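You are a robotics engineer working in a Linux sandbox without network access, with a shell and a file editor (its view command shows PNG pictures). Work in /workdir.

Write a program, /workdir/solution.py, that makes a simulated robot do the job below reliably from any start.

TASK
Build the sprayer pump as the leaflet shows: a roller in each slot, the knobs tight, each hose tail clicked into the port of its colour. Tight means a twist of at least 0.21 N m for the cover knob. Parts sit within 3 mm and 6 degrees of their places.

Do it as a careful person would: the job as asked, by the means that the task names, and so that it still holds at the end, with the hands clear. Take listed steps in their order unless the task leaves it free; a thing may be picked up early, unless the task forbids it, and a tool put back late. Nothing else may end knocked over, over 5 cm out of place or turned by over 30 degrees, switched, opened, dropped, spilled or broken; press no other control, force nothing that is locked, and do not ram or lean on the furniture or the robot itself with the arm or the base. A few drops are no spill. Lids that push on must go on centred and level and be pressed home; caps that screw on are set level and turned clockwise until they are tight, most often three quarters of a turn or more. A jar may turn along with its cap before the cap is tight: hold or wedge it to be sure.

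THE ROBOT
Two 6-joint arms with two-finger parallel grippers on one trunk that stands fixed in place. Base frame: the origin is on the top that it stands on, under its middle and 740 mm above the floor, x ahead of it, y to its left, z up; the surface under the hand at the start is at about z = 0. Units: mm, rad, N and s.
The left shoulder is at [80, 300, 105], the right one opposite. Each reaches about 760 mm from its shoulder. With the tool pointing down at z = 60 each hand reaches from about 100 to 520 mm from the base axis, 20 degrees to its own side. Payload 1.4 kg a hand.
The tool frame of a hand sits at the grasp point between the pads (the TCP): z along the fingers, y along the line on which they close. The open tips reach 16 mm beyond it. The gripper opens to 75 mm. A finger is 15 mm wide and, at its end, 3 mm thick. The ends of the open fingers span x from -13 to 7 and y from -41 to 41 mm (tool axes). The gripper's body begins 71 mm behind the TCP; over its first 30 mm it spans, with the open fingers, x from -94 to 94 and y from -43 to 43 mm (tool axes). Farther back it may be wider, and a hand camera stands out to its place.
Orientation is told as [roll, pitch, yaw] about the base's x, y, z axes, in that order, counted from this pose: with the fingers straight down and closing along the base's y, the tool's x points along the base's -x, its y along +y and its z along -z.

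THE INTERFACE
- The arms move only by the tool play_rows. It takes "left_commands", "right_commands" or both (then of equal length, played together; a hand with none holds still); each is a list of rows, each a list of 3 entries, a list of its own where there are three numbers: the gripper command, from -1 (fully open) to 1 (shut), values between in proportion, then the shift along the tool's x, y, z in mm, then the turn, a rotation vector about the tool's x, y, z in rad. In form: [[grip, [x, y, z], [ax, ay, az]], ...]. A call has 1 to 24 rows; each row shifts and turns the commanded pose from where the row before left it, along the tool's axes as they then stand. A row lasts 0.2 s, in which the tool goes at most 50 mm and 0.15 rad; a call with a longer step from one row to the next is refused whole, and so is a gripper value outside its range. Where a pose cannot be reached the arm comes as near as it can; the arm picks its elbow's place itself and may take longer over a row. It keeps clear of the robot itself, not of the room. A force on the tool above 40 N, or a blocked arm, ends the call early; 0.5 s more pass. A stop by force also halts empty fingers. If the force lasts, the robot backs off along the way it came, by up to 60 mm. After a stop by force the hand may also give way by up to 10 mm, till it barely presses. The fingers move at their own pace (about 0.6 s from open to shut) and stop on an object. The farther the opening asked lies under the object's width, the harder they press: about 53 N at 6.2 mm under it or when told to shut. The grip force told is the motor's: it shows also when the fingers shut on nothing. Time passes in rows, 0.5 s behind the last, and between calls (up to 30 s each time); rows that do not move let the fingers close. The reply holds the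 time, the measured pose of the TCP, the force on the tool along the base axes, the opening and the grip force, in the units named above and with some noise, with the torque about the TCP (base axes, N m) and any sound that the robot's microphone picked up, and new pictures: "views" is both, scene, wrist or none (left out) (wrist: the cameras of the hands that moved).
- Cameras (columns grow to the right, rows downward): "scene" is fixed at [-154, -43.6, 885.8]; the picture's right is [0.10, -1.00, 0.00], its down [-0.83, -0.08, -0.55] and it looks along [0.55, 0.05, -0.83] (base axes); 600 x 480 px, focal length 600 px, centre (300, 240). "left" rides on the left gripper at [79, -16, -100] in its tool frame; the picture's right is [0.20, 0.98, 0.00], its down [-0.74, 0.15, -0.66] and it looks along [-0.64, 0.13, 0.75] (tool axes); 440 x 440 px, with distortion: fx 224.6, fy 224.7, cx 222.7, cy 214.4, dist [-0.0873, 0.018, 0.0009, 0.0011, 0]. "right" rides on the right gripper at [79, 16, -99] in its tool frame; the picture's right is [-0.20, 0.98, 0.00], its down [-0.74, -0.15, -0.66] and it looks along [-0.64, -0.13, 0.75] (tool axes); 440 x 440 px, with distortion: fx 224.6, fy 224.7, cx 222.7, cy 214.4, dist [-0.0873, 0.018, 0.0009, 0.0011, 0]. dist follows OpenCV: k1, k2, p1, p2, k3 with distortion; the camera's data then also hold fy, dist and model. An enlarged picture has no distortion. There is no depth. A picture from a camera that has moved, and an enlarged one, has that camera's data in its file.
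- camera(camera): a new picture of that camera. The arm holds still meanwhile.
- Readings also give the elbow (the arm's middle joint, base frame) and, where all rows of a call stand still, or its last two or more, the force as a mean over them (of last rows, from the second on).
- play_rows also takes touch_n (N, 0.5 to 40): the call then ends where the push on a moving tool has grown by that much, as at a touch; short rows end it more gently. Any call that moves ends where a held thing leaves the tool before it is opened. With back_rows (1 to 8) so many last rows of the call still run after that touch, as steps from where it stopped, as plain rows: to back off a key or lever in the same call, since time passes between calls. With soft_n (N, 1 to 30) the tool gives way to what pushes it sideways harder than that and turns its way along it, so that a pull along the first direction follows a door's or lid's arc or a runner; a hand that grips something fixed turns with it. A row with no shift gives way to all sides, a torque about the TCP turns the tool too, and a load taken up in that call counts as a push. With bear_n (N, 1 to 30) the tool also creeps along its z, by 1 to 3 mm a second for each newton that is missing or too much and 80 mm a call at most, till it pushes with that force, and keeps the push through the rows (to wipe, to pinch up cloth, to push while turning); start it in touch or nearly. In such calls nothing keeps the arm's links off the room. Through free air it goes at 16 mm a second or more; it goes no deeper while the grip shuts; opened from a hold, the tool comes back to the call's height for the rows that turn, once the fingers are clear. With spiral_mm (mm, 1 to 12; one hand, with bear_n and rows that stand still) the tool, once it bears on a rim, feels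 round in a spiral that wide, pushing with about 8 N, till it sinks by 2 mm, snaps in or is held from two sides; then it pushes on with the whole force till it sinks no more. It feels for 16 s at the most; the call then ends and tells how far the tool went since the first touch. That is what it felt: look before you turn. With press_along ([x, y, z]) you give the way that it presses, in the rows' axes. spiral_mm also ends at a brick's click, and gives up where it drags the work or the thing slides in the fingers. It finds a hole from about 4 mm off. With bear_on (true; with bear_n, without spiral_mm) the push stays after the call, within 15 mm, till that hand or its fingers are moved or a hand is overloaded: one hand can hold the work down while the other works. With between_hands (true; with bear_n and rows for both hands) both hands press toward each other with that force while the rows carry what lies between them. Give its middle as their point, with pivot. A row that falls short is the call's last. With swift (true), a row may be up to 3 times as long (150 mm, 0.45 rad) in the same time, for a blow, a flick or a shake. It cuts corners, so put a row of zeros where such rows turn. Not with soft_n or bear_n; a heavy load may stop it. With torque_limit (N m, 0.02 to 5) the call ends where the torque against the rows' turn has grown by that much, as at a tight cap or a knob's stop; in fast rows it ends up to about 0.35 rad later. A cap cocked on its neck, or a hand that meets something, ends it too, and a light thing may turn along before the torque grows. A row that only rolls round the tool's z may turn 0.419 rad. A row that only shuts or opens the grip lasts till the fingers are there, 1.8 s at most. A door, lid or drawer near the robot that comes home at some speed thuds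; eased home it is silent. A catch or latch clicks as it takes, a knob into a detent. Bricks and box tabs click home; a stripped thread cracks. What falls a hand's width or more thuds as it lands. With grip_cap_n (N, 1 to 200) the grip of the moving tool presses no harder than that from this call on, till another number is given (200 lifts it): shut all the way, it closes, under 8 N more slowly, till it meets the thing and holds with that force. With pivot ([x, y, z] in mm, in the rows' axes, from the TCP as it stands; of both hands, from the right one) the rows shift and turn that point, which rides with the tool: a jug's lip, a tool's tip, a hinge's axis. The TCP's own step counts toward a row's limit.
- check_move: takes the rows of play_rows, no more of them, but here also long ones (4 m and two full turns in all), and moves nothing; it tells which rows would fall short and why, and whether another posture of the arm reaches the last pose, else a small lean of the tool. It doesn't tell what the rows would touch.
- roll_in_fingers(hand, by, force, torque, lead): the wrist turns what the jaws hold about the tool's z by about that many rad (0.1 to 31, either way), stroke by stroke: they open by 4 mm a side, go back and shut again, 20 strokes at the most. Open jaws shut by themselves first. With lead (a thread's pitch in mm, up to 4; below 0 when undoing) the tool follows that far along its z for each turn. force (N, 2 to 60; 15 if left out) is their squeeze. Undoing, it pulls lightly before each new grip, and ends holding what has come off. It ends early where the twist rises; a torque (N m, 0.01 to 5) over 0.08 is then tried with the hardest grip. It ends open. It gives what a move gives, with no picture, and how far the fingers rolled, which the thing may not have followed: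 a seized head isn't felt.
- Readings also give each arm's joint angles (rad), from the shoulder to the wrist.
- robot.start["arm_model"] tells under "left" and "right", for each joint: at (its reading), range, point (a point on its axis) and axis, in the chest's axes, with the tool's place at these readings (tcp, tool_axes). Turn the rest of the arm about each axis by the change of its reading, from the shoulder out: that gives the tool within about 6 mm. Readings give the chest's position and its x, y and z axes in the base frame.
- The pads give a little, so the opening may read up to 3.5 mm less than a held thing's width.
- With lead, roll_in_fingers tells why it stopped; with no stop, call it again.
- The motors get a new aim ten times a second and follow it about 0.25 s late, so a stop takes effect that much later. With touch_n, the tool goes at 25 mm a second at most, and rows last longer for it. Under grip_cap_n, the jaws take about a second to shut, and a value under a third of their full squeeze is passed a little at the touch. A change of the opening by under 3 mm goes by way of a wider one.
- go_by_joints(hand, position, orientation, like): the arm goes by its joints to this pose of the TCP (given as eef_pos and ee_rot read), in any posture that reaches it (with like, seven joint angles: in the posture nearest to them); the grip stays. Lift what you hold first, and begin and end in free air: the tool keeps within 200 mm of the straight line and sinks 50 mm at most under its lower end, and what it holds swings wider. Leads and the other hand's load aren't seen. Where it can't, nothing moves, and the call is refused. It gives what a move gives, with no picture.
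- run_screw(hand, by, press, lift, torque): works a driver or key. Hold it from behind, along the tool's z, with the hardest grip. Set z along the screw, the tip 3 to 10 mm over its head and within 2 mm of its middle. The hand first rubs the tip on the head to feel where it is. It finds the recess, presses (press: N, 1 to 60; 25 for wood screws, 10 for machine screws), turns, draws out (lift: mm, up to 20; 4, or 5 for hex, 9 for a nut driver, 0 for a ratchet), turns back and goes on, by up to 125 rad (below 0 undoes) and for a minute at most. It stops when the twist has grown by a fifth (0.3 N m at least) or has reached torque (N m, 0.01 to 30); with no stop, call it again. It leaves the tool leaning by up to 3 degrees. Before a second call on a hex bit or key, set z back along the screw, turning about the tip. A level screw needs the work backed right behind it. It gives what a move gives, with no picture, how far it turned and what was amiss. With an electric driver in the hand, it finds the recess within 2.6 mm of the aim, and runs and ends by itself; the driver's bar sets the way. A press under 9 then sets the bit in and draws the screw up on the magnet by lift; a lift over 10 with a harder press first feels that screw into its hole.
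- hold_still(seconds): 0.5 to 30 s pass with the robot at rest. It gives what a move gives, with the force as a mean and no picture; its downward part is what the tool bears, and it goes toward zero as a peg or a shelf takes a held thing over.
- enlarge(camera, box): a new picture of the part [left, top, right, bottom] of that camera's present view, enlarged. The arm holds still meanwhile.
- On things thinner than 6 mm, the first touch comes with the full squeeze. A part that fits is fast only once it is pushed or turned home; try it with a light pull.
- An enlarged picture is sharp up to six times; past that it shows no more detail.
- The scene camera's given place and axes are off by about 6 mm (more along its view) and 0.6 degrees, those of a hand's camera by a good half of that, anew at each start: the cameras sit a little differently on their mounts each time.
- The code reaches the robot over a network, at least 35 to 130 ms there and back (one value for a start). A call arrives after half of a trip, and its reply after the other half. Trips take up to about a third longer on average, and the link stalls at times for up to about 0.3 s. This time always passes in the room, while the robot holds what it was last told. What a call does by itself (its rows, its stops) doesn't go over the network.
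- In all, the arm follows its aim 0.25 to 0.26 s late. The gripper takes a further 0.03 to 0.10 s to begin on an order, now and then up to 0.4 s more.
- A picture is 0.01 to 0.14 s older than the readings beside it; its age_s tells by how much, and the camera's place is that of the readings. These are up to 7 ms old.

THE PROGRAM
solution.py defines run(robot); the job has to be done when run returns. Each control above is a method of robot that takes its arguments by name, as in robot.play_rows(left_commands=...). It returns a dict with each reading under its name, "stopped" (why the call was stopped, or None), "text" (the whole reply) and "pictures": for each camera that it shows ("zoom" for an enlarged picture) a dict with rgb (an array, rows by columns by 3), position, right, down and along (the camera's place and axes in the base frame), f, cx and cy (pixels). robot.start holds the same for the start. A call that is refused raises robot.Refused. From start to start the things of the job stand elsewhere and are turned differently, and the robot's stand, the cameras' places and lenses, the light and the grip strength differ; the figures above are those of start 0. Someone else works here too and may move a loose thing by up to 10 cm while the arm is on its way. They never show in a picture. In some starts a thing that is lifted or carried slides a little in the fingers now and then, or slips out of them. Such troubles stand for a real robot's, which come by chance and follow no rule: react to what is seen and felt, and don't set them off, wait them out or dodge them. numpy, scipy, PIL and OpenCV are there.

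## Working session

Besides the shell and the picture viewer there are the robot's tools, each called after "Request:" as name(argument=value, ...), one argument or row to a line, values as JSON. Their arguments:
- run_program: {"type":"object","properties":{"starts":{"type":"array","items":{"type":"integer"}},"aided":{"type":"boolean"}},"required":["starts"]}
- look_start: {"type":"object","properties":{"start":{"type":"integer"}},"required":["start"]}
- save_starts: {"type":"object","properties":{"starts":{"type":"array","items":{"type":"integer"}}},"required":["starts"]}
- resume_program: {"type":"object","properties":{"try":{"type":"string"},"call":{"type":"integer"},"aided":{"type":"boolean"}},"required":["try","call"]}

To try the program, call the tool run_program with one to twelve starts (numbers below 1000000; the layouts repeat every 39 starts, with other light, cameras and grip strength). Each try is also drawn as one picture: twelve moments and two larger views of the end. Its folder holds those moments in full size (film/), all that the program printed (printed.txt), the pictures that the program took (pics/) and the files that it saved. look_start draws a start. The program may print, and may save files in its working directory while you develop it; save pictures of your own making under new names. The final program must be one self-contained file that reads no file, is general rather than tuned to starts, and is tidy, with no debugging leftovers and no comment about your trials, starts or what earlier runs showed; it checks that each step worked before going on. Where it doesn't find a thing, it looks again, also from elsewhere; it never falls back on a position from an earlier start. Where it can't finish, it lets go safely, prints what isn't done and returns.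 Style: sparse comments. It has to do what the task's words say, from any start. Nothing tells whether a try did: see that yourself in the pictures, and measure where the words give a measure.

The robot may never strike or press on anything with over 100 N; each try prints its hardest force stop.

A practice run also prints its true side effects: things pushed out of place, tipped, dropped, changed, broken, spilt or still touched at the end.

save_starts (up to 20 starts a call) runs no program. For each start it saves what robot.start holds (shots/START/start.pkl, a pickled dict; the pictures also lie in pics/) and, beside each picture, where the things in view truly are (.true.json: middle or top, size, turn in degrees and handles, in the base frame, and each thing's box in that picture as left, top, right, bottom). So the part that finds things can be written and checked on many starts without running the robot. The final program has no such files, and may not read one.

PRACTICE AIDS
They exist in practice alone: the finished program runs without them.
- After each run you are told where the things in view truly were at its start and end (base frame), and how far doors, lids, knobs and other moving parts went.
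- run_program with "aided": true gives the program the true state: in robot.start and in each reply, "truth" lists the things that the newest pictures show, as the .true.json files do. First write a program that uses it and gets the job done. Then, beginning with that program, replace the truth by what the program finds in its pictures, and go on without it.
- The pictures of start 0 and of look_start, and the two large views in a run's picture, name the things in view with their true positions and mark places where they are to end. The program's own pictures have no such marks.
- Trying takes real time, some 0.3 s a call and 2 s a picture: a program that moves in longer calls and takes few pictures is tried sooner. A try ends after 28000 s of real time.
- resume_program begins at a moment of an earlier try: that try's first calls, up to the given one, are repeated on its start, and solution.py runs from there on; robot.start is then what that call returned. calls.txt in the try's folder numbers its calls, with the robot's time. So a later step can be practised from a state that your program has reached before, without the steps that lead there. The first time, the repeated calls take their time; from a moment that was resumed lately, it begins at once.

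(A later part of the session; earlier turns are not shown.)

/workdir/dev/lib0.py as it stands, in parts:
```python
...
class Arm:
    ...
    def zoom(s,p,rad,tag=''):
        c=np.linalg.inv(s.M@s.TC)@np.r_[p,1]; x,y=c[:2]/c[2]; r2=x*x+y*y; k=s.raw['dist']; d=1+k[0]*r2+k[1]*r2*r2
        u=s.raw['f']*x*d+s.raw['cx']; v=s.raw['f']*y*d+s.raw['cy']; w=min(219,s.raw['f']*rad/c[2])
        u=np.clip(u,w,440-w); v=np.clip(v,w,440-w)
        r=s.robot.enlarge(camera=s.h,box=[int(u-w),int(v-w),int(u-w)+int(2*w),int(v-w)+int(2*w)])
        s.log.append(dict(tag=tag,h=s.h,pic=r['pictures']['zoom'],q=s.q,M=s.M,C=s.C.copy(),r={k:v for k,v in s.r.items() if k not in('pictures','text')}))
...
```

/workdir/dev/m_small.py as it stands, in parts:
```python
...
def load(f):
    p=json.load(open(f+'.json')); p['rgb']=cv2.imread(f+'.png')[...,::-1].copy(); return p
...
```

View /workdir/tmp/k_rollers.png

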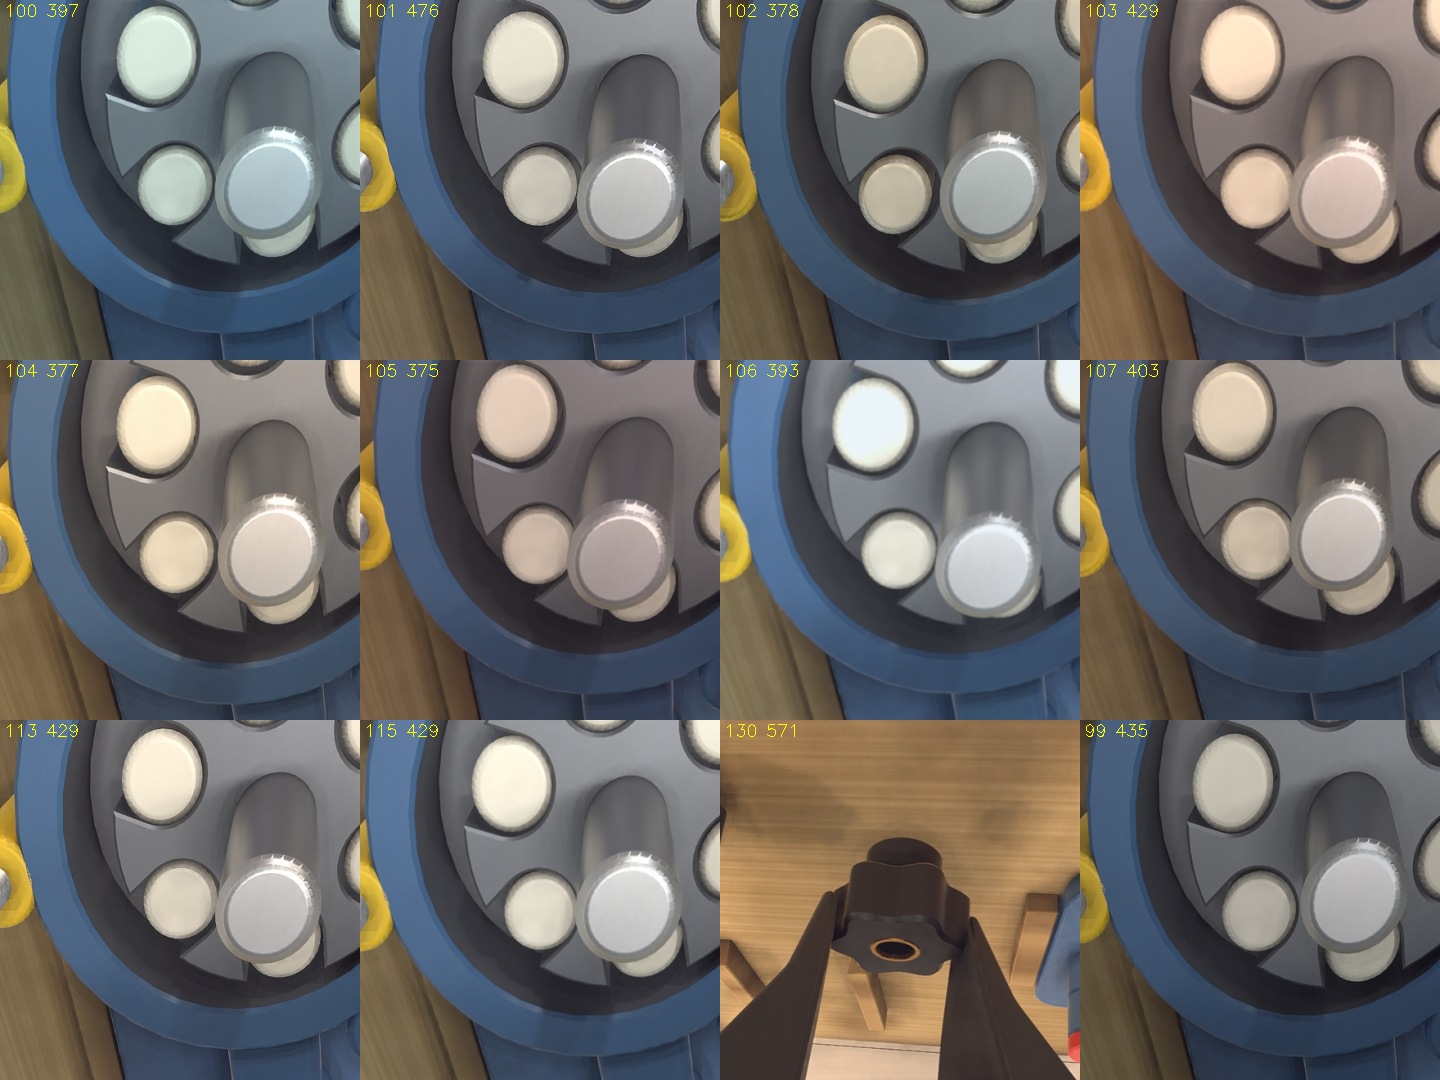

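View /workdir/tmp/k_end.png

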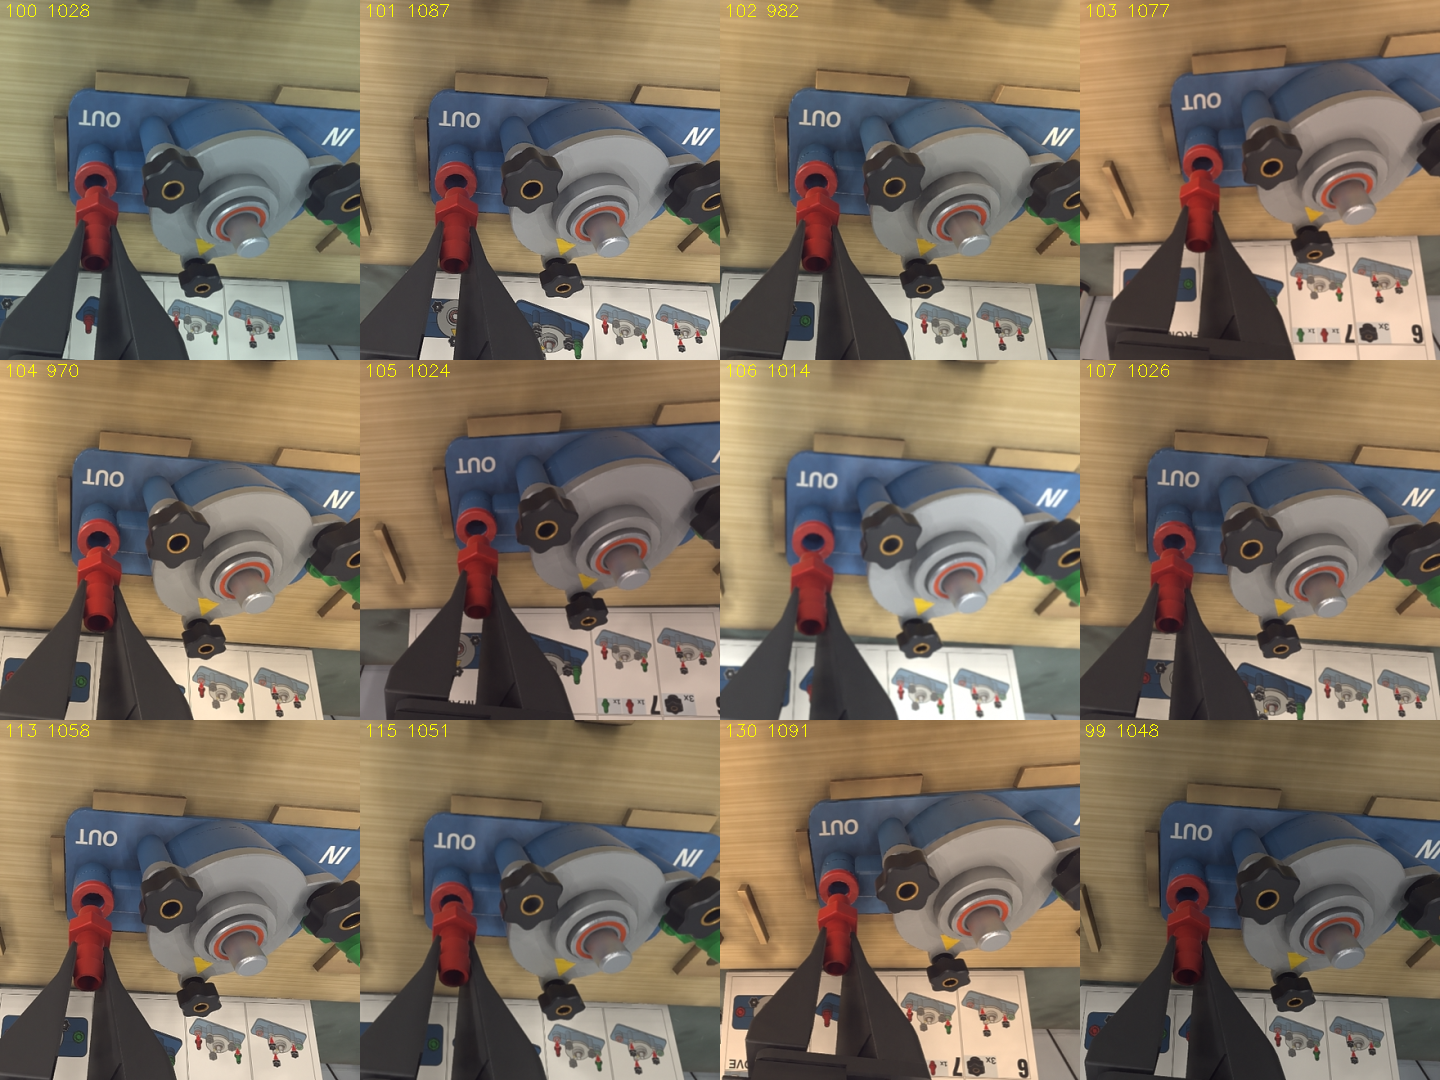

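```bash
cd /workdir && ls runs/056_start99 && cat runs/056_start99/printed.txt | tail -30 && python3 - <<'E'
import glob,json
d='runs/056_start99'
P=sorted(glob.glob(f'{d}/pics/*.png'),key=lambda f:int(f.split('/')[-1].split('_')[0]))
for p in P:
    n=int(p.split('/')[-1].split('_')[0])
    if 330<n<520:
        j=json.load(open(p[:-4]+'.json')); print(p.split('/')[-1],[round(x) for x in j['position']],round(j['f']),round(j['cx']),round(j['cy']))
E
sed -n 826,1000p solution.py
```

```text
calls.txt
film
film.png
pics
printed.txt
solution.py
The pump is built.
337_zoom.png [299, 23, 197] 910 190 430
339_zoom.png [326, 40, 246] 918 93 735
341_zoom.png [399, 216, 191] 1155 166 632
345_zoom.png [398, 218, 157] 1027 200 460
353_zoom.png [399, 220, 141] 951 206 382
356_zoom.png [399, 221, 161] 849 207 357
358_zoom.png [298, 102, 253] 848 203 357
362_zoom.png [305, 95, 204] 834 204 355
363_zoom.png [305, 95, 204] 257 192 275
364_zoom.png [305, 95, 204] 608 153 468
387_zoom.png [305, 98, 192] 890 203 441
389_zoom.png [310, 8, 248] 940 82 729
392_zoom.png [427, 243, 180] 1116 152 677
396_zoom.png [429, 245, 151] 1027 195 465
403_zoom.png [428, 243, 137] 970 206 380
406_zoom.png [427, 244, 158] 849 207 353
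408_zoom.png [280, 56, 254] 849 204 353
412_zoom.png [283, 53, 200] 849 204 353
413_zoom.png [283, 52, 200] 252 210 271
414_zoom.png [283, 52, 200] 601 182 473
433_zoom.png [288, 52, 187] 873 191 437
435_zoom.png [329, 22, 248] 912 81 750
438_zoom.png [182, -50, 190] 463 204 415
442_zoom.png [182, -53, 158] 416 212 324
447_zoom.png [182, -53, 141] 386 212 282
450_zoom.png [182, -52, 162] 366 213 277
452_zoom.png [294, 127, 250] 363 213 279
455_zoom.png [293, 128, 239] 363 213 279
456_zoom.png [294, 128, 239] 327 209 347
470_zoom.png [294, 125, 210] 363 213 279
471_zoom.png [294, 125, 210] 291 210 312
499_zoom.png [297, 125, 198] 548 212 360
501_zoom.png [235, 192, 175] 1032 176 571
506_zoom.png [234, 193, 141] 928 206 433
511_zoom.png [234, 192, 124] 865 211 340
514_zoom.png [234, 192, 142] 767 209 320
516_zoom.png [270, 92, 251] 767 205 320
# ---------------------------------------------------------------- the job

def park(arm):
    """Lifts the idle hand and swings it to its own side."""
    arm.sweep(*(arm.eased(hand_pose(arm.shoulder + 200 * heading(yaw) + 260 * UP, yaw, 0))
                for yaw in (arm.bearing(arm.tool[:3, 3]), .35 * np.sign(arm.shoulder[1]))))


class Job:
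    def __init__(self, robot):
        self.robot, self.arm = robot, Arm(robot, 'left')
        self.loose, self.fitted, self.flaws = [], [], []
        self.held, self.hold, self.grasp, self.pump = None, np.eye(4), np.eye(4), np.eye(4)

    def lookout(self, bearing, radius=290, height=200):
        return self.arm.eased(hand_pose(self.arm.shoulder + radius * heading(bearing) + height * UP, bearing, 0))

    def sighting(self, view, finds):
        fits = [fit([(view, empty_pump_shape)], pose, (10, 10, .06, .1), reach=7) for pose in likeliest(finds, 2)]
        best = max(fits, key=lambda found: found.count, default=None)
        if best and best.share > .62 and best.count > 130:
            pump = fit([(view, empty_pump_shape)], best.pose, (10, 10, .1, .1), reach=1.5).pose
            return [(self.arm.motors, self.arm.side, inv(pump) @ view.camera)]
        return []

    def find_pump(self):
        arm = self.arm
        for radius in (290, 220):
            for bearing in np.array([-.6, -.2, -1., .2, -1.4]):
                arm.sweep(self.lookout(bearing, radius))
                view = arm.look()
                for place in view.blobs('blue', 35, 40)[:3]:
                    finds = view.search(empty_pump_shape, upright(place * (1, 1, 0)), 60, np.arange(48) * PI / 24)
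                    sightings = self.sighting(view, finds)
                    if sightings:
                        return arm.calibrate(sightings)
        raise Failure('the pump housing was not found')

    def calibrate(self, skew):
        """Looks at the pump from all round, and at the fingertips, to learn the arm's errors."""
        arm, sightings, fingers = self.arm, [], []
        bearing = arm.bearing(MID) + skew
        for turn, tilt, back, side, height in (
                (0, .2, 20, 0, 185), (0, .3, 0, -20, 150), (-.6, .15, 10, 50, 150), (-1.3, .1, 0, 0, 160),
                (-.7, .3, -30, -50, 170), (0, 0, 90, -70, 150), (0, .1, 70, 70, 135), (0, .4, -30, 90, 190),
                (.6, .3, -20, 50, 165), (1.3, .1, 0, 0, 150), (.6, .1, 20, -50, 140), (0, 0, 40, 0, 125)):
            place = -back * heading(bearing + turn) + side * heading(bearing + PI / 2) + height * UP
            arm.sweep(arm.eased(hand_pose(place, bearing + turn, tilt)))
            view = arm.look(45 * UP, 125)
            sightings += self.sighting(view, view.search(empty_pump_shape, np.eye(4), 24, (-.1, 0, .1)))
            if sightings:
                arm.calibrate(sightings)
            if abs(turn) > .5 and side <= 0:
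                fingers += [self.finger_sight(width) for width in (20, 75)]
        if len(sightings) < 6:
            raise Failure('the pump housing was not seen well enough')
        self.find_fingers(fingers)
        arm.calibrate(sightings)

    def finger_sight(self, width):
        arm = self.arm
        arm.open_to(width)
        view = arm.look(arm.tool[:3, 3], 52)
        view.camera, view.free[5:-5, 5:-5] = arm.mount, 1
        return view, partial(finger_shape, width=arm.width)

    def find_fingers(self, sights):
        finds = [view.search(shape, frame(z * UP), 18)[0] for view, shape in sights for z in range(-15, 16, 5)]
        best = max((fit(sights, np.eye(4), (6, 6, .005, .005), pose, 2) for pose in likeliest(finds, 8)),
                   key=lambda found: found.count)
        if best.share < .55:
            raise Failure('the fingertips were not seen')
        self.arm.mount = inv(best.pose) @ self.arm.mount

    def prepare(self):
        for skew in (0, .15, -.15):
            try:
                self.find_pump()
                self.calibrate(skew)
                return self.survey()
            except Failure as trouble:
                print(f'looking round: {trouble}')
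        raise Failure('gave up looking round')

    def missing(self, part):
        return part.count - sum(thing.part is part for thing in self.loose + self.fitted)

    def spot(self, view):
        """Takes note of the parts in a view that are not yet known."""
        def free(place, room):
            on_pump = abs(place[0]) < 110 and abs(place[1]) < 50
            return not on_pump and norm(place) < 450 and all(norm((place - thing.place)[:2]) > room for thing in self.loose)

        for part in PARTS:
            hue, size, z = part.patch
            for place in [place for place in view.blobs(hue, size, part.top + z) if free(place, 15)][:part.count + 5]:
                if self.missing(part):
                    found = seek(view, part, place - z * UP, 1.4 * size + 4)
                    if proven(found, part) and free(found.pose[:3, 3], 15):
                        self.loose.append(Thing(part, upright((*found.pose[:2, 3], part.top), yaw_of(found.pose))))

    def survey(self):
        arm = self.arm
        for radius, turns in ((290, (.45, 0, -.4, -.75, .8)), (350, (.65, .25, -.2, -.6)), (220, (-.7, -.2, .3, .8))):
            for turn in turns:
                if any(map(self.missing, PARTS)):
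                    self.travel(self.lookout(arm.bearing(MID) + turn, radius))
                    self.spot(arm.look(moved(arm.tool @ arm.mount, (0, -42, 100)), 54))

    def posts(self, but=None):
        return HOUSING + [post for thing in self.loose + self.fitted if thing is not but for post in thing.posts]

    def screens(self, but=None):
        return [post for thing in self.loose + self.fitted if thing is not but for post in thing.posts]

    def overhead(self, pose):
        """The pose, raised if need be so that hand and load pass over everything on the board."""
        low = moved(self.hold, -self.held.length * UP) if self.held else TIP * UP
        rise = max(post[4] for post in self.posts(self.held)) + 22 - moved(pose, low)[2]
        return self.arm.eased(raised(pose, max(rise, 0)))

    def travel(self, target):
        arm = self.arm
        tops = [(self.overhead(pose), pose) for pose in (arm.tool, target)]
        if not arm.sweep(*(top for top, pose in tops if top[2, 3] > pose[2, 3] + 3), target):
            raise Failure('the arm was stopped on its way')

    def ways(self, thing, pose, rise, tilt, gap, budget=np.inf):
        """Each way for the hand to stand at a part's pose and above it."""
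        arm, posts, ways = self.arm, self.posts(thing), []
        for yaw in np.arange(48) * PI / 24:
            swing = wrap(yaw_of(pose) + yaw - arm.bearing(pose[:3, 3]))
            if abs(swing) > min(2.1, budget):
                continue
            tool = pose @ grasp_of(thing.part, yaw, tilt)
            room = min(clearance(tool, thing.part.width + more, posts) for more in (0, gap))
            cost = abs(swing) + max(0, 6 - room)
            leeway = arm.leeway(raised(tool, rise)) if room > 1 and cost < budget else 0
            leeway = min(leeway, arm.leeway(tool)) if leeway > .025 else 0
            if leeway > .025:
                ways.append(Way(cost + 40 * max(0, .1 - leeway), yaw, swing, leeway))
        return ways

    def plan(self, thing, seat, drop, high):
        """Chooses a grasp, and the seat turned to suit it, that the arm reaches at both ends."""
        period, plans = thing.part.period, [(np.inf, 0, 0, 0)]
        for tilt in sorted(np.arange(-5, 14) * .06, key=abs):
            low, budget = drop and drop + EDGE * abs(tilt), min(plans)[0] - 6 * abs(tilt)
            ends = self.ways(thing, raised(seat, low), high - low, tilt, thing.part.slack, budget)
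            starts = self.ways(thing, thing.pose, 22, tilt, 22, budget - min(ends).cost) if ends else []
            plans += [(6 * abs(tilt) + start.cost + end.cost, tilt, start.yaw, end.yaw) for start in starts for end in ends
                      if not period or abs(wrap(end.yaw - start.yaw, period)) < .01]
        if len(plans) == 1:
            raise Failure('there is no way to hold it')
        _, tilt, start, end = min(plans)
        return grasp_of(thing.part, start, tilt), seat @ upright(MID, end - start)

    def plan_strokes(self, thing, seat):
        """Chooses a grasp, the seat turned to where a stroke begins, and the stroke's angle."""
        plans = []
        for tilt in np.arange(1, 12) * .06:
            if plans and min(plans)[0] < 4 * tilt - PI:
                break
            starts = self.ways(thing, thing.pose, 22, tilt, 22)
            swings = np.sort([way.swing for way in self.ways(thing, seat, 14, tilt, 16) if way.leeway > LEEWAY])
            run = max(np.split(swings, np.flatnonzero(np.diff(swings) > .2) + 1), key=len)
            if starts and len(run) > 4:
                angle = min(np.ptp(run), PI)
                plans.append((4 * tilt - angle, tilt, min(starts).yaw, run.mean() + angle / 2, angle))
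        if not plans:
            raise Failure('there is no way to turn it')
        _, tilt, yaw, first, angle = min(plans)
        return grasp_of(thing.part, yaw, tilt), upright(seat[:3, 3], self.arm.bearing(seat[:3, 3]) + first - yaw), angle

    def gaze(self, thing, margin=8):
```

```bash
cd /workdir && cat > tmp/k2.py <<'E'
import glob,json,cv2,sys,numpy as np
def pics(d): return sorted(glob.glob(f'{d}/pics/*zoom.png'),key=lambda f:int(f.split('/')[-1].split('_')[0]))
rows=[]
for s in sys.argv[2:]:
    d=f'runs/056_start{s}'; P=pics(d); F=[json.load(open(p[:-4]+'.json')) for p in P]
    K=[i for i,f in enumerate(F) if f['position'][2]>215 and 800<f['f']<1100 and f['cy']>600 and i>25]
    print(s,[P[i].split('/')[-1][:-9] for i in K])
    T=[]
    for i in K[:6]:
        im=cv2.resize(cv2.imread(P[i]),(260,260),interpolation=cv2.INTER_AREA); cv2.putText(im,f"{s} {P[i].split('/')[-1][:-9]}",(4,16),0,.55,(0,255,255),1); T.append(im)
    T+=[np.zeros((260,260,3),np.uint8)]*(6-len(T)); rows.append(np.hstack(T))
cv2.imwrite(sys.argv[1],np.vstack(rows))
E
python3 tmp/k2.py tmp/k_six_a.png 99 100 101 102 103 104; python3 tmp/k2.py tmp/k_six_b.png 105 106 107 113 115 130
```

```text
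99 ['230', '296', '339', '389', '435']
100 ['309', '351', '397']
101 ['291', '318', '350', '392', '434', '476']
102 ['307', '378']
103 ['196', '238', '289', '332', '389', '429']
104 ['289', '334', '377']
105 ['209', '254', '338', '375']
106 ['213', '297', '301', '393']
107 ['233', '314', '359', '403']
113 ['287', '333', '378', '429']
115 ['340', '429']
130 ['405', '447']
```

```bash
cd /workdir && sed -i 's/f\[.position.\]\[2\]>215 and 800<f\[.f.\]<1100 and f\[.cy.\]>600 and i>25/f["position"][2]>215 and f["f"]>700 and f["cy"]>480 and 20<i/' tmp/k2.py && python3 tmp/k2.py tmp/k_six_a.png 99 100 101 102 103 104; python3 tmp/k2.py tmp/k_six_b.png 105 106 107 113 115 130; sed -n 1000,1399p solution.py
```

```text
99 ['230', '296', '339', '389', '435', '988', '1032']
100 ['309', '351', '397', '965', '1009']
101 ['291', '318', '350', '392', '434', '476', '1026', '1071']
102 ['307', '378', '921', '965']
103 ['196', '238', '289', '332', '389', '429', '1009', '1048']
104 ['289', '334', '377', '910', '952']
105 ['209', '254', '338', '375', '965', '1010']
106 ['213', '297', '301', '393']
107 ['233', '314', '359', '403', '960', '1005']
113 ['287', '333', '378', '429', '1000', '1044']
115 ['340', '429']
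130 ['405', '447', '1029', '1075']
    def gaze(self, thing, margin=8):
        radius = max(radius for radius, _, _ in thing.part.bulk)
        return self.arm.look(moved(thing.pose, -.5 * thing.length * UP), .5 * thing.length + radius + margin, self.screens(thing))

    def recognise(self, thing, place, radius, yaws=None):
        """The pose of an upright part that is expected near a place, or None."""
        view, fits = self.gaze(thing), []
        for rise in (0, 3, -3):
            if all(found.share < .75 for found in fits):
                fits.append(seek(view, thing.part, place + rise * UP, radius, yaws))
        best = max(fits, key=lambda found: found.count)
        if best.share > .5 and best.count > thing.part.edges / 2:
            return upright(best.pose[:3, 3], yaw_of(best.pose))

    def locate(self, thing, radius):
        turns = np.array([0, -.1, .1] if thing.part.period else [0])
        pose = self.recognise(thing, thing.place, radius, yaw_of(thing.pose) + turns)
        if pose is None:
            self.loose.remove(thing)
            raise Failure('it is no longer where it was')
        thing.pose = thing.home = pose

    def pick(self, thing, grasp):
        arm, part = self.arm, thing.part
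        arm.aim_grip(part.width + 22)
        self.travel(arm.eased(raised(thing.pose @ grasp, part.depth + 40)))
        self.locate(thing, 14)
        arm.slide(arm.eased(raised(thing.pose @ grasp, part.depth + 8)))
        arm.settle(TIP * UP, 1.2)
        self.locate(thing, 4)
        for _ in range(2):
            arm.slide(thing.pose @ grasp)
            arm.settle(TIP * UP, 1.2)
            self.locate(thing, 4)
            if norm((inv(grasp) @ inv(thing.pose) @ arm.tool)[:3, 3]) < 2:
                break
        self.loose.remove(thing)
        arm.clasp(part.width)
        self.held, self.hold, self.grasp = thing, inv(arm.tool) @ thing.pose, grasp
        arm.slide(raised(arm.tool, 22), pace=8)
        self.check_hold(strictly=True)

    def straddle(self, pose, part):
        """Brings the open fingers down round a part on the pump."""
        arm = self.arm
        arm.aim_grip(part.width + 16)
        self.travel(arm.eased(raised(pose, part.depth + 15)))
        arm.settle(TIP * UP, 2)
        arm.slide(pose)

    def find_hold(self):
        """Looks how the part lies in the fingers, searching wider if it has slid. True if it is seen."""
        thing, tool = self.held, self.arm.tool
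        thing.pose, shape = tool @ self.hold, thing.part.shapes.held
        view, pinch = self.gaze(thing, 12), tool @ frame((TIP - 4) * UP)
        found = fit([(view, shape)], thing.pose, (1.5, 1.5, .02, .05))
        if found.share < .75:
            yaws = np.arange(-2, 3) * .11 if thing.part.period else (0,)
            leaning = [pinch @ frame(MID, (0, lean, 0)) @ inv(pinch) @ thing.pose for lean in (0, -.1, .1, -.25, .25)]
            finds = [find for pose in leaning for drop in range(-4, thing.part.depth + 2, 4)
                     for find in view.search(shape, raised(pose, -drop), 7, yaws)]
            fits = [fit([(view, shape)], pose, (4, 4, .08, .1)) for pose in likeliest(finds, 8)]
            better = [other for other in fits if other.share > max(.65, found.share + .15) and other.count > 24]
            found = max([found] + better, key=lambda other: other.count)
        if found.share > .5:
            thing.pose, self.hold = found.pose, inv(self.arm.tool) @ found.pose
        return found.share > .5

    def check_hold(self, strictly=False):
        if not self.find_hold() and strictly:
            raise Failure('it is not seen in the fingers')
        if self.depth < max(4.5, self.held.part.depth - 10) or lean_of(self.grasp @ self.hold) > .1:
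            raise Failure('it has slid in the fingers')

    def follow_pump(self, view, shape, edges):
        """Updates the pump's pose from a view. Gives the share of its outline that was seen."""
        found = fit([(view, shape)], self.pump, (3, 2, .01, .02), reach=4)
        if found.share > .5 and found.count > edges:
            self.pump = found.pose
        return found.share

    def check_pump(self):
        if self.held:
            self.held.pose = self.arm.tool @ self.hold
        cover = next((thing for thing in self.fitted if thing.part is COVER), None)
        view = self.arm.look(50 * UP, 120, self.screens(cover) + (self.held.posts if self.held else []))
        if self.follow_pump(view, closed_pump_shape if cover else pump_shape, 50) < .3:
            raise Failure('the pump is not seen where it was')

    def check_rotor(self):
        rotor = self.fitted[0]
        screens = [post for thing in self.loose + [self.held] if thing for post in thing.posts]
        view = self.arm.look(moved(self.pump, AXLE + RIM * UP), 48, screens)
        seat = self.pump @ upright(AXLE + ROTOR.seated * UP, yaw_of(rotor.pose))
        found = fit([(view, seated_rotor_shape)], seat, (.7, .4, .003, .06), reach=3)
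        if found.share > .5 and found.count > 30:
            pose = inv(self.pump) @ found.pose
            rotor.pose = upright((*pose[:2, 3], ROTOR.seated), yaw_of(pose))

    def inspect(self, thing, swings=(None, 1, -1, 0)):
        """How far off its seat a part is seen, from other sides too if need be; None if it is not there."""
        arm, part, seat = self.arm, thing.part, self.pump @ thing.pose
        shaft = [(*moved(self.pump, AXLE)[:2], 9, RIM, ROTOR.seated)] if part in (ROLLER, BEARING) else []
        play, yaws = 11 if part is ROLLER else 4, np.arange(-3, 4) * .15 if part.period else (0,)
        for swing in swings:
            if swing is not None:
                yaw = arm.bearing(seat[:3, 3]) + swing
                self.travel(self.overhead(hand_pose(seat[:3, 3] + 30 * heading(yaw), yaw, 0)))
            view = arm.look(moved(seat, min(0, part.patch[2] + 9) * UP), 2 * part.patch[1] + 24, shaft)
            if part is ROLLER:
                self.follow_pump(view, pump_shape, 30)
                seat = self.pump @ thing.pose
            if len(view.outline(part.shapes.fitted, seat)) > 24:
                merit, pose = view.search(part.shapes.fitted, seat, play + 2, yaws)[0]
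                if merit > (.65 if part is ROLLER else .35) and norm((pose - seat)[:3, 3]) < play:
                    return (fit([(view, part.shapes.fitted)], pose, (2, .1, .003, .01), reach=1.5).pose - seat)[:3, 3]

    def sits(self, thing, seat):
        """Counts a part as fitted if it is seen in that seat."""
        self.fitted.append(thing)
        thing.pose = seat
        offset = self.inspect(thing)
        if offset is None:
            self.fitted.pop()
        elif thing.part is ROLLER and not self.nudge(thing, offset):
            self.flaws.append('the seating of a roller')
        return offset is not None

    def bring(self, thing, grasp, seat, high):
        """Picks a part up and holds it `high` over its seat."""
        arm = self.arm
        self.pick(thing, grasp)
        self.travel(self.overhead(raised(self.pump @ seat, high + 10) @ inv(self.hold)))
        thing.landing = raised(seat, 8.7 * (thing.part is KNOB))
        self.check_hold()
        arm.slide(arm.eased(raised(self.pump @ seat, high + 10) @ inv(self.hold)))
        arm.settle(self.foot, 2.5)
        arm.slide(raised(self.pump @ seat, high) @ inv(self.hold), pace=5)
        self.check_hold()
        self.check_pump()

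    def fetch(self, part, seat, drop, high):
        """Brings the nearest such part over its seat, which comes back turned to suit the grasp."""
        thing = self.nearest(part, self.arm.shoulder)
        grasp, seat = self.plan(thing, seat, drop, high)
        self.bring(thing, grasp, seat, high)
        return seat

    @property
    def foot(self):
        return moved(self.hold, -self.held.length * UP)

    @property
    def depth(self):
        return -moved(inv(self.hold), TIP * UP)[2]

    def lower(self, seat, until, gate=-9, force=8):
        return self.arm.lower(self.pump @ seat @ inv(self.hold), self.foot, until, gate, force)

    def insert(self, seat, until, gate, enough, force=8):
        """Lowers the held part through a gate. Where it lands higher than `enough`, looks again and tries close by."""
        arm = self.arm
        for ahead, aside in PROBES:
            sight = moved(arm.tool, self.foot) - moved(arm.tool, arm.mount[:3, 3])
            bearing = np.arctan2(sight[1], sight[0])
            aim = frame(ahead * heading(bearing) + aside * heading(bearing + PI / 2)) @ seat
            height = self.lower(aim, until, gate, force)
            if height < enough:
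                return aim
            arm.slide(raised(self.pump @ seat, max(height, gate) + 12) @ inv(self.hold), pace=5)
            arm.slide(raised(self.pump @ seat, max(height, gate) + 9) @ inv(self.hold))
            self.check_hold()
            self.check_pump()
        raise Failure('it would not go in')

    def let_go(self):
        """Takes the push off, lest the hand sink as it opens, and lifts clear."""
        arm, part = self.arm, self.held.part
        push = -arm.miss(self.foot)[2]
        if push > 2:
            arm.slide(raised(arm.wanted, push - 1), pace=4)
        arm.open_to(part.width + part.slack)
        self.held = None
        arm.slide(arm.eased(raised(arm.tool, part.depth + 10)), pace=6)

    def release(self, seat):
        thing = self.held
        self.let_go()
        if 'pop' in self.arm.sound or not self.sits(thing, seat):
            self.mislay(thing)
            raise Failure('it is not in its place')

    def mislay(self, thing):
        """A hose tail that is not fast may still stand in its port, so it is sought there first."""
        if thing.part in TAILS.values():
            thing.pose = raised(thing.landing, 4)
            self.loose.append(thing)

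    def nearest(self, part, place):
        things = [thing for thing in self.loose if thing.part is part]
        if not things:
            raise Failure('it was not found')
        return min(things, key=lambda thing: norm((thing.place - place)[:2]))

    def fit_rotor(self):
        seat = self.fetch(ROTOR, upright(AXLE + ROTOR.seated * UP), 0, 44)
        self.insert(frame(-.4 * AXLE) @ seat, 22, 31.6, 25)
        self.check_hold()
        self.check_pump()
        self.insert(seat, -2, 10, 2.5)
        self.release(seat)

    def slot(self, index):
        return upright(moved(self.fitted[0].pose, SLOT * heading(index * PI / 3)) * (1, 1, 0) + ROLLER.seated * UP)

    def fit_roller(self):
        empty = [index for index in range(6)
                 if all(norm(thing.place - self.slot(index)[:3, 3]) > 10 for thing in self.fitted)]
        index = min(empty, key=lambda index: norm(self.slot(index)[:3, 3] - self.arm.shoulder))
        seat = self.fetch(ROLLER, self.slot(index), 11.5, 44)
        self.check_rotor()
        seat[:3, 3] = self.slot(index)[:3, 3]
        self.insert(seat, self.depth + 2.5 + EDGE * (PI - lean_of(self.grasp)), 30.5, 22)
        self.release(seat)

    def plan_nudge(self, roller, out):
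        """The tool's pose from a roller's top: flat on it, or leaning with the lower edge on its outer side."""
        tips = Thing(ROLLER._replace(width=0, depth=-4), upright(roller.place))
        plans = [(heading(way.yaw) @ out + 10 * min(way.leeway, .06) - tilt / 3, way.yaw, tilt)
                 for tilt in (0, .16) for way in self.ways(tips, tips.pose, 10, tilt, 0)]
        if plans:
            _, yaw, tilt = max(plans)
            return hand_pose(4 * out, yaw, tilt) @ frame((-EDGE, 0, -TIP)) if tilt else hand_pose(TIP * UP, yaw, 0)

    def nudge(self, roller, offset):
        """Draws a roller that stands out of its slot back in, with the shut fingers on its top. True if it is home."""
        arm, out = self.arm, (roller.place - AXLE) * (1, 1, 0) / SLOT
        for beyond in (1.5, 3, .5, 3.5, 2.5, 0, 3):
            stance = self.plan_nudge(roller, out) if offset is not None and offset @ out > 2.2 else None
            if stance is None:
                break
            touch = frame(roller.place + offset + beyond * out) @ stance
            arm.aim_grip(0)
            self.travel(arm.eased(raised(self.pump @ touch, 24)))
            arm.settle(TIP * UP, 1.5)
            arm.slide(raised(self.pump @ touch, 12), pace=5)
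            self.check_pump()
            arm.lower(self.pump @ touch, TIP * UP, -4, 1, 4)
            for _ in range(3):
                left = (moved(inv(self.pump) @ arm.tool, TIP * UP) - moved(stance, TIP * UP) - roller.place) @ out + 5
                arm.slide(frame(-max(left, 0) * out) @ arm.wanted, pace=1.5, bear_n=3)
            arm.slide(arm.eased(raised(arm.wanted, 30)), pace=4)
            arm.adrift = True
            arm.aim_grip(ROLLER.width + 22)
            offset = self.inspect(roller, (1, -1, 0))
        return offset is not None and offset @ out < 3

    def fit_cover(self):
        seat = self.fetch(COVER, upright(AXLE + COVER.seated * UP), 0, 62)
        self.insert(seat, 31, 50, 34)
        self.check_hold()
        self.check_pump()
        self.insert(seat, -2, 18.7, 2)
        self.release(seat)

    def fit_bearing(self):
        seat = self.fetch(BEARING, upright(AXLE + BEARING.seated * UP), 4.6, 54)
        self.insert(seat, 27, 42, 30)
        self.check_hold()
        self.check_pump()
        self.insert(seat, 6, 15, 9)
        self.release(seat)

    def regrip(self, seat, grasp):
        """Lets go of the knob, turns the hand back and takes it again. Gives its height over the seat."""
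        arm, knob = self.arm, self.held
        knob.pose = arm.tool @ self.hold
        arm.open_to(KNOB.width + 16)
        if arm.adrift:
            arm.anchor()
        arm.twist(self.foot, wrap(yaw_of(seat @ grasp @ inv(arm.wanted)) - PI / 2) + PI / 2)
        stud = moved(self.pump, seat[:3, 3])
        seen = self.recognise(knob, np.r_[stud[:2], knob.place[2]], 4)
        if seen is None or norm(seen[:2, 3] - stud[:2]) > 5:
            raise Failure('it is not seen on its stud')
        place = np.r_[(seen[:2, 3] + stud[:2]) / 2, seen[2, 3]]
        self.hold, knob.landing = inv(grasp), raised(seat, place[2] - stud[2])
        arm.slide(upright(place, yaw_of(seat)) @ grasp)
        arm.settle(self.foot, 1.8, 3)
        arm.clasp(KNOB.width)
        return place[2] - stud[2]

    def tighten(self, idle, steps):
        """Turns on by small steps. True once the twist is about twice what is asked."""
        for _ in range(steps):
            self.arm.twist(self.foot, -.06)
            if self.arm.read('torque')[2] > idle + .45:
                return True
        return False

    def fit_knob(self, stud):
        arm, knob = self.arm, self.nearest(KNOB, stud)
        grasp, seat, angle = self.plan_strokes(knob, upright(stud + KNOB.seated * UP))
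        if norm((knob.place - stud)[:2]) < 10:
            self.straddle(self.pump @ upright(knob.place, yaw_of(seat)) @ grasp, KNOB)
            self.loose.remove(knob)
            self.held, self.hold, knob.home = knob, inv(grasp), None
            self.regrip(seat, grasp)
        else:
            self.bring(knob, grasp, seat, 22)
            self.insert(seat, -2, 8.7, 10)
            knob.home = None
        idles = [.1]
        for _ in range(int(9 * 2 * PI / angle)):
            free = arm.twist(self.foot, -angle, torque_limit=.25)
            if free:
                idles.append(arm.read('torque')[2])
            height = self.regrip(seat, grasp)
            if not free and self.tighten(np.median(idles), min(14, int(angle / .06))):
                if height > 4:
                    raise Failure('it is tight before it is down')
                return self.release(seat)
            if not free:
                self.regrip(seat, grasp)
        raise Failure('it would not come tight')

    def fit_tail(self, hue):
        arm = self.arm
        seat = self.fetch(TAILS[hue], upright(PORTS[hue] + TAILS[hue].seated * UP), 0, 34)
        arm.sound = ''
        aim = self.insert(seat, -1.5, 16.5, 6)
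        for force in (15, 22):
            if 'snap' not in arm.sound:
                self.lower(aim, -5, force=force)
        if 'snap' not in arm.sound:
            raise Failure('it did not click in')
        self.release(seat)

    def put_back(self):
        arm, home = self.arm, self.held.home
        if norm((moved(arm.tool, self.foot) - home[:3, 3])[:2]) > 20:
            arm.slide(raised(arm.tool, 25), pace=5)
            self.travel(arm.eased(raised(home, 30) @ inv(self.hold)))
            self.find_hold()
        arm.slide(raised(home, max(0, (arm.tool @ self.hold - home)[2, 3])) @ inv(self.hold), pace=5)
        self.lower(inv(self.pump) @ home, 0, 10)
        self.let_go()

    def free_hand(self):
        """Puts back what the hand carries. Where that can't be, opens, lifts and looks if the part is on the pump."""
        arm, thing = self.arm, self.held
        arm.adrift = True
        if thing and thing.home is not None and arm.least > 0:
            with suppress(Failure):
                return self.put_back()
        self.held = None
        arm.open_to(arm.width + 12)
        arm.slide(arm.eased(raised(arm.tool, 40)), pace=8)
        if thing and thing.landing is not None:
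            if thing.part in TAILS.values():
                self.mislay(thing)
            elif self.sits(thing, thing.landing) and thing.part is KNOB:
                self.loose.append(self.fitted.pop())

    def attempt(self, name, step):
        count = len(self.fitted)
        for again in range(6):
            try:
                if again:
                    self.free_hand()
                    self.survey()
                return len(self.fitted) > count or step()
            except Failure as trouble:
                print(f'{name}: {trouble}')
        self.free_hand()
        raise Failure(f'gave up on the {name}')

    def steps(self):
        return [('rotor', self.fit_rotor),
                *((f'roller {n + 1}', self.fit_roller) for n in range(6)),
                ('cover', self.fit_cover), ('bearing', self.fit_bearing),
                *((f'knob {n + 1}', partial(self.fit_knob, stud)) for n, stud in enumerate(STUDS)),
                *((f'{hue} hose tail', partial(self.fit_tail, hue)) for hue in PORTS)]


def run(robot):
    job = Job(robot)
    steps = job.steps()
    try:
        park(Arm(robot, 'right'))
        job.prepare()
        while steps:
            job.attempt(*steps[0])
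            steps.pop(0)
    except Failure as trouble:
        print(f'Stopped: {trouble}')
    with suppress(Failure):
        job.travel(job.lookout(job.arm.bearing(MID) + .5))
    undone = job.flaws + [name for name, _ in steps]
    print('Not done: ' + ', '.join(undone) if undone else 'The pump is built.')
```

```bash
cd /workdir && cat > tmp/k2.py <<'E'
import glob,json,cv2,sys,numpy as np
def pics(d): return sorted(glob.glob(f'{d}/pics/*zoom.png'),key=lambda f:int(f.split('/')[-1].split('_')[0]))
rows=[]
for s in sys.argv[2:]:
    d=f'runs/056_start{s}'; P=pics(d); F=[json.load(open(p[:-4]+'.json')) for p in P]
    pos=np.array([f['position'] for f in F])
    trip=[i for i in range(2,len(F)) if np.linalg.norm(pos[i]-pos[i-1])<2.5 and np.linalg.norm(pos[i]-pos[i-2])<2.5 and F[i-1]['f']<330 and 480<F[i]['f']<720]
    K=[]
    for i in trip:
        k=next(j for j in range(i+1,len(F)) if pos[j][2]>pos[i][2]+5)
        if k not in K: K.append(k)
    print(s,[P[i].split('/')[-1][:-9] for i in K])
    T=[]
    for i in K[:6]:
        im=cv2.resize(cv2.imread(P[i]),(260,260),interpolation=cv2.INTER_AREA); cv2.putText(im,f"{s} {P[i].split('/')[-1][:-9]}",(4,16),0,.55,(0,255,255),1); T.append(im)
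    T+=[np.zeros((260,260,3),np.uint8)]*(6-len(T)); rows.append(np.hstack(T))
cv2.imwrite(sys.argv[1],np.vstack(rows))
E
python3 tmp/k2.py tmp/k_six_a.png 99 100 101 102 103 104; python3 tmp/k2.py tmp/k_six_b.png 105 106 107 113 115 130
cat > tmp/k3.py <<'E'
import glob,json,cv2,sys,numpy as np
def pics(d): return sorted(glob.glob(f'{d}/pics/*zoom.png'),key=lambda f:int(f.split('/')[-1].split('_')[0]))
T=[]
for s in '99 100 101 102 103 104 105 106 107 113 115 130'.split():
    d=f'runs/056_start{s}'; P=pics(d); F=[json.load(open(p[:-4]+'.json')) for p in P]
    pos=np.array([f['position'] for f in F])
    trip=[i for i in range(2,len(F)) if np.linalg.norm(pos[i]-pos[i-1])<2.5 and np.linalg.norm(pos[i]-pos[i-2])<2.5 and F[i-1]['f']<330 and 480<F[i]['f']<720]
    i=trip[-1]+1
    im=cv2.resize(cv2.imread(P[i]),(400,400),interpolation=cv2.INTER_AREA); cv2.putText(im,f"{s} {P[i].split('/')[-1][:-9]}",(4,16),0,.55,(0,255,255),1); T.append(im)
cv2.imwrite('tmp/k_all.png',np.vstack([np.hstack(T[i:i+4]) for i in(0,4,8)]))
E
python3 tmp/k3.py
```

```text
99 ['203', '230', '296', '339', '389', '435']
100 ['184', '235', '282', '309', '351', '397']
101 ['186', '235', '291', '392', '434', '476']
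102 ['181', '224', '281', '307', '354', '378']
103 ['196', '238', '289', '332', '389', '429']
104 ['181', '227', '265', '289', '334', '377']
105 ['176', '209', '254', '312', '338', '375']
106 ['186', '213', '273', '297', '368', '393']
107 ['204', '233', '287', '314', '359', '403']
113 ['182', '228', '287', '333', '378', '429']
115 ['226', '270', '315', '340', '405', '429']
130 ['378', '405', '447']
```

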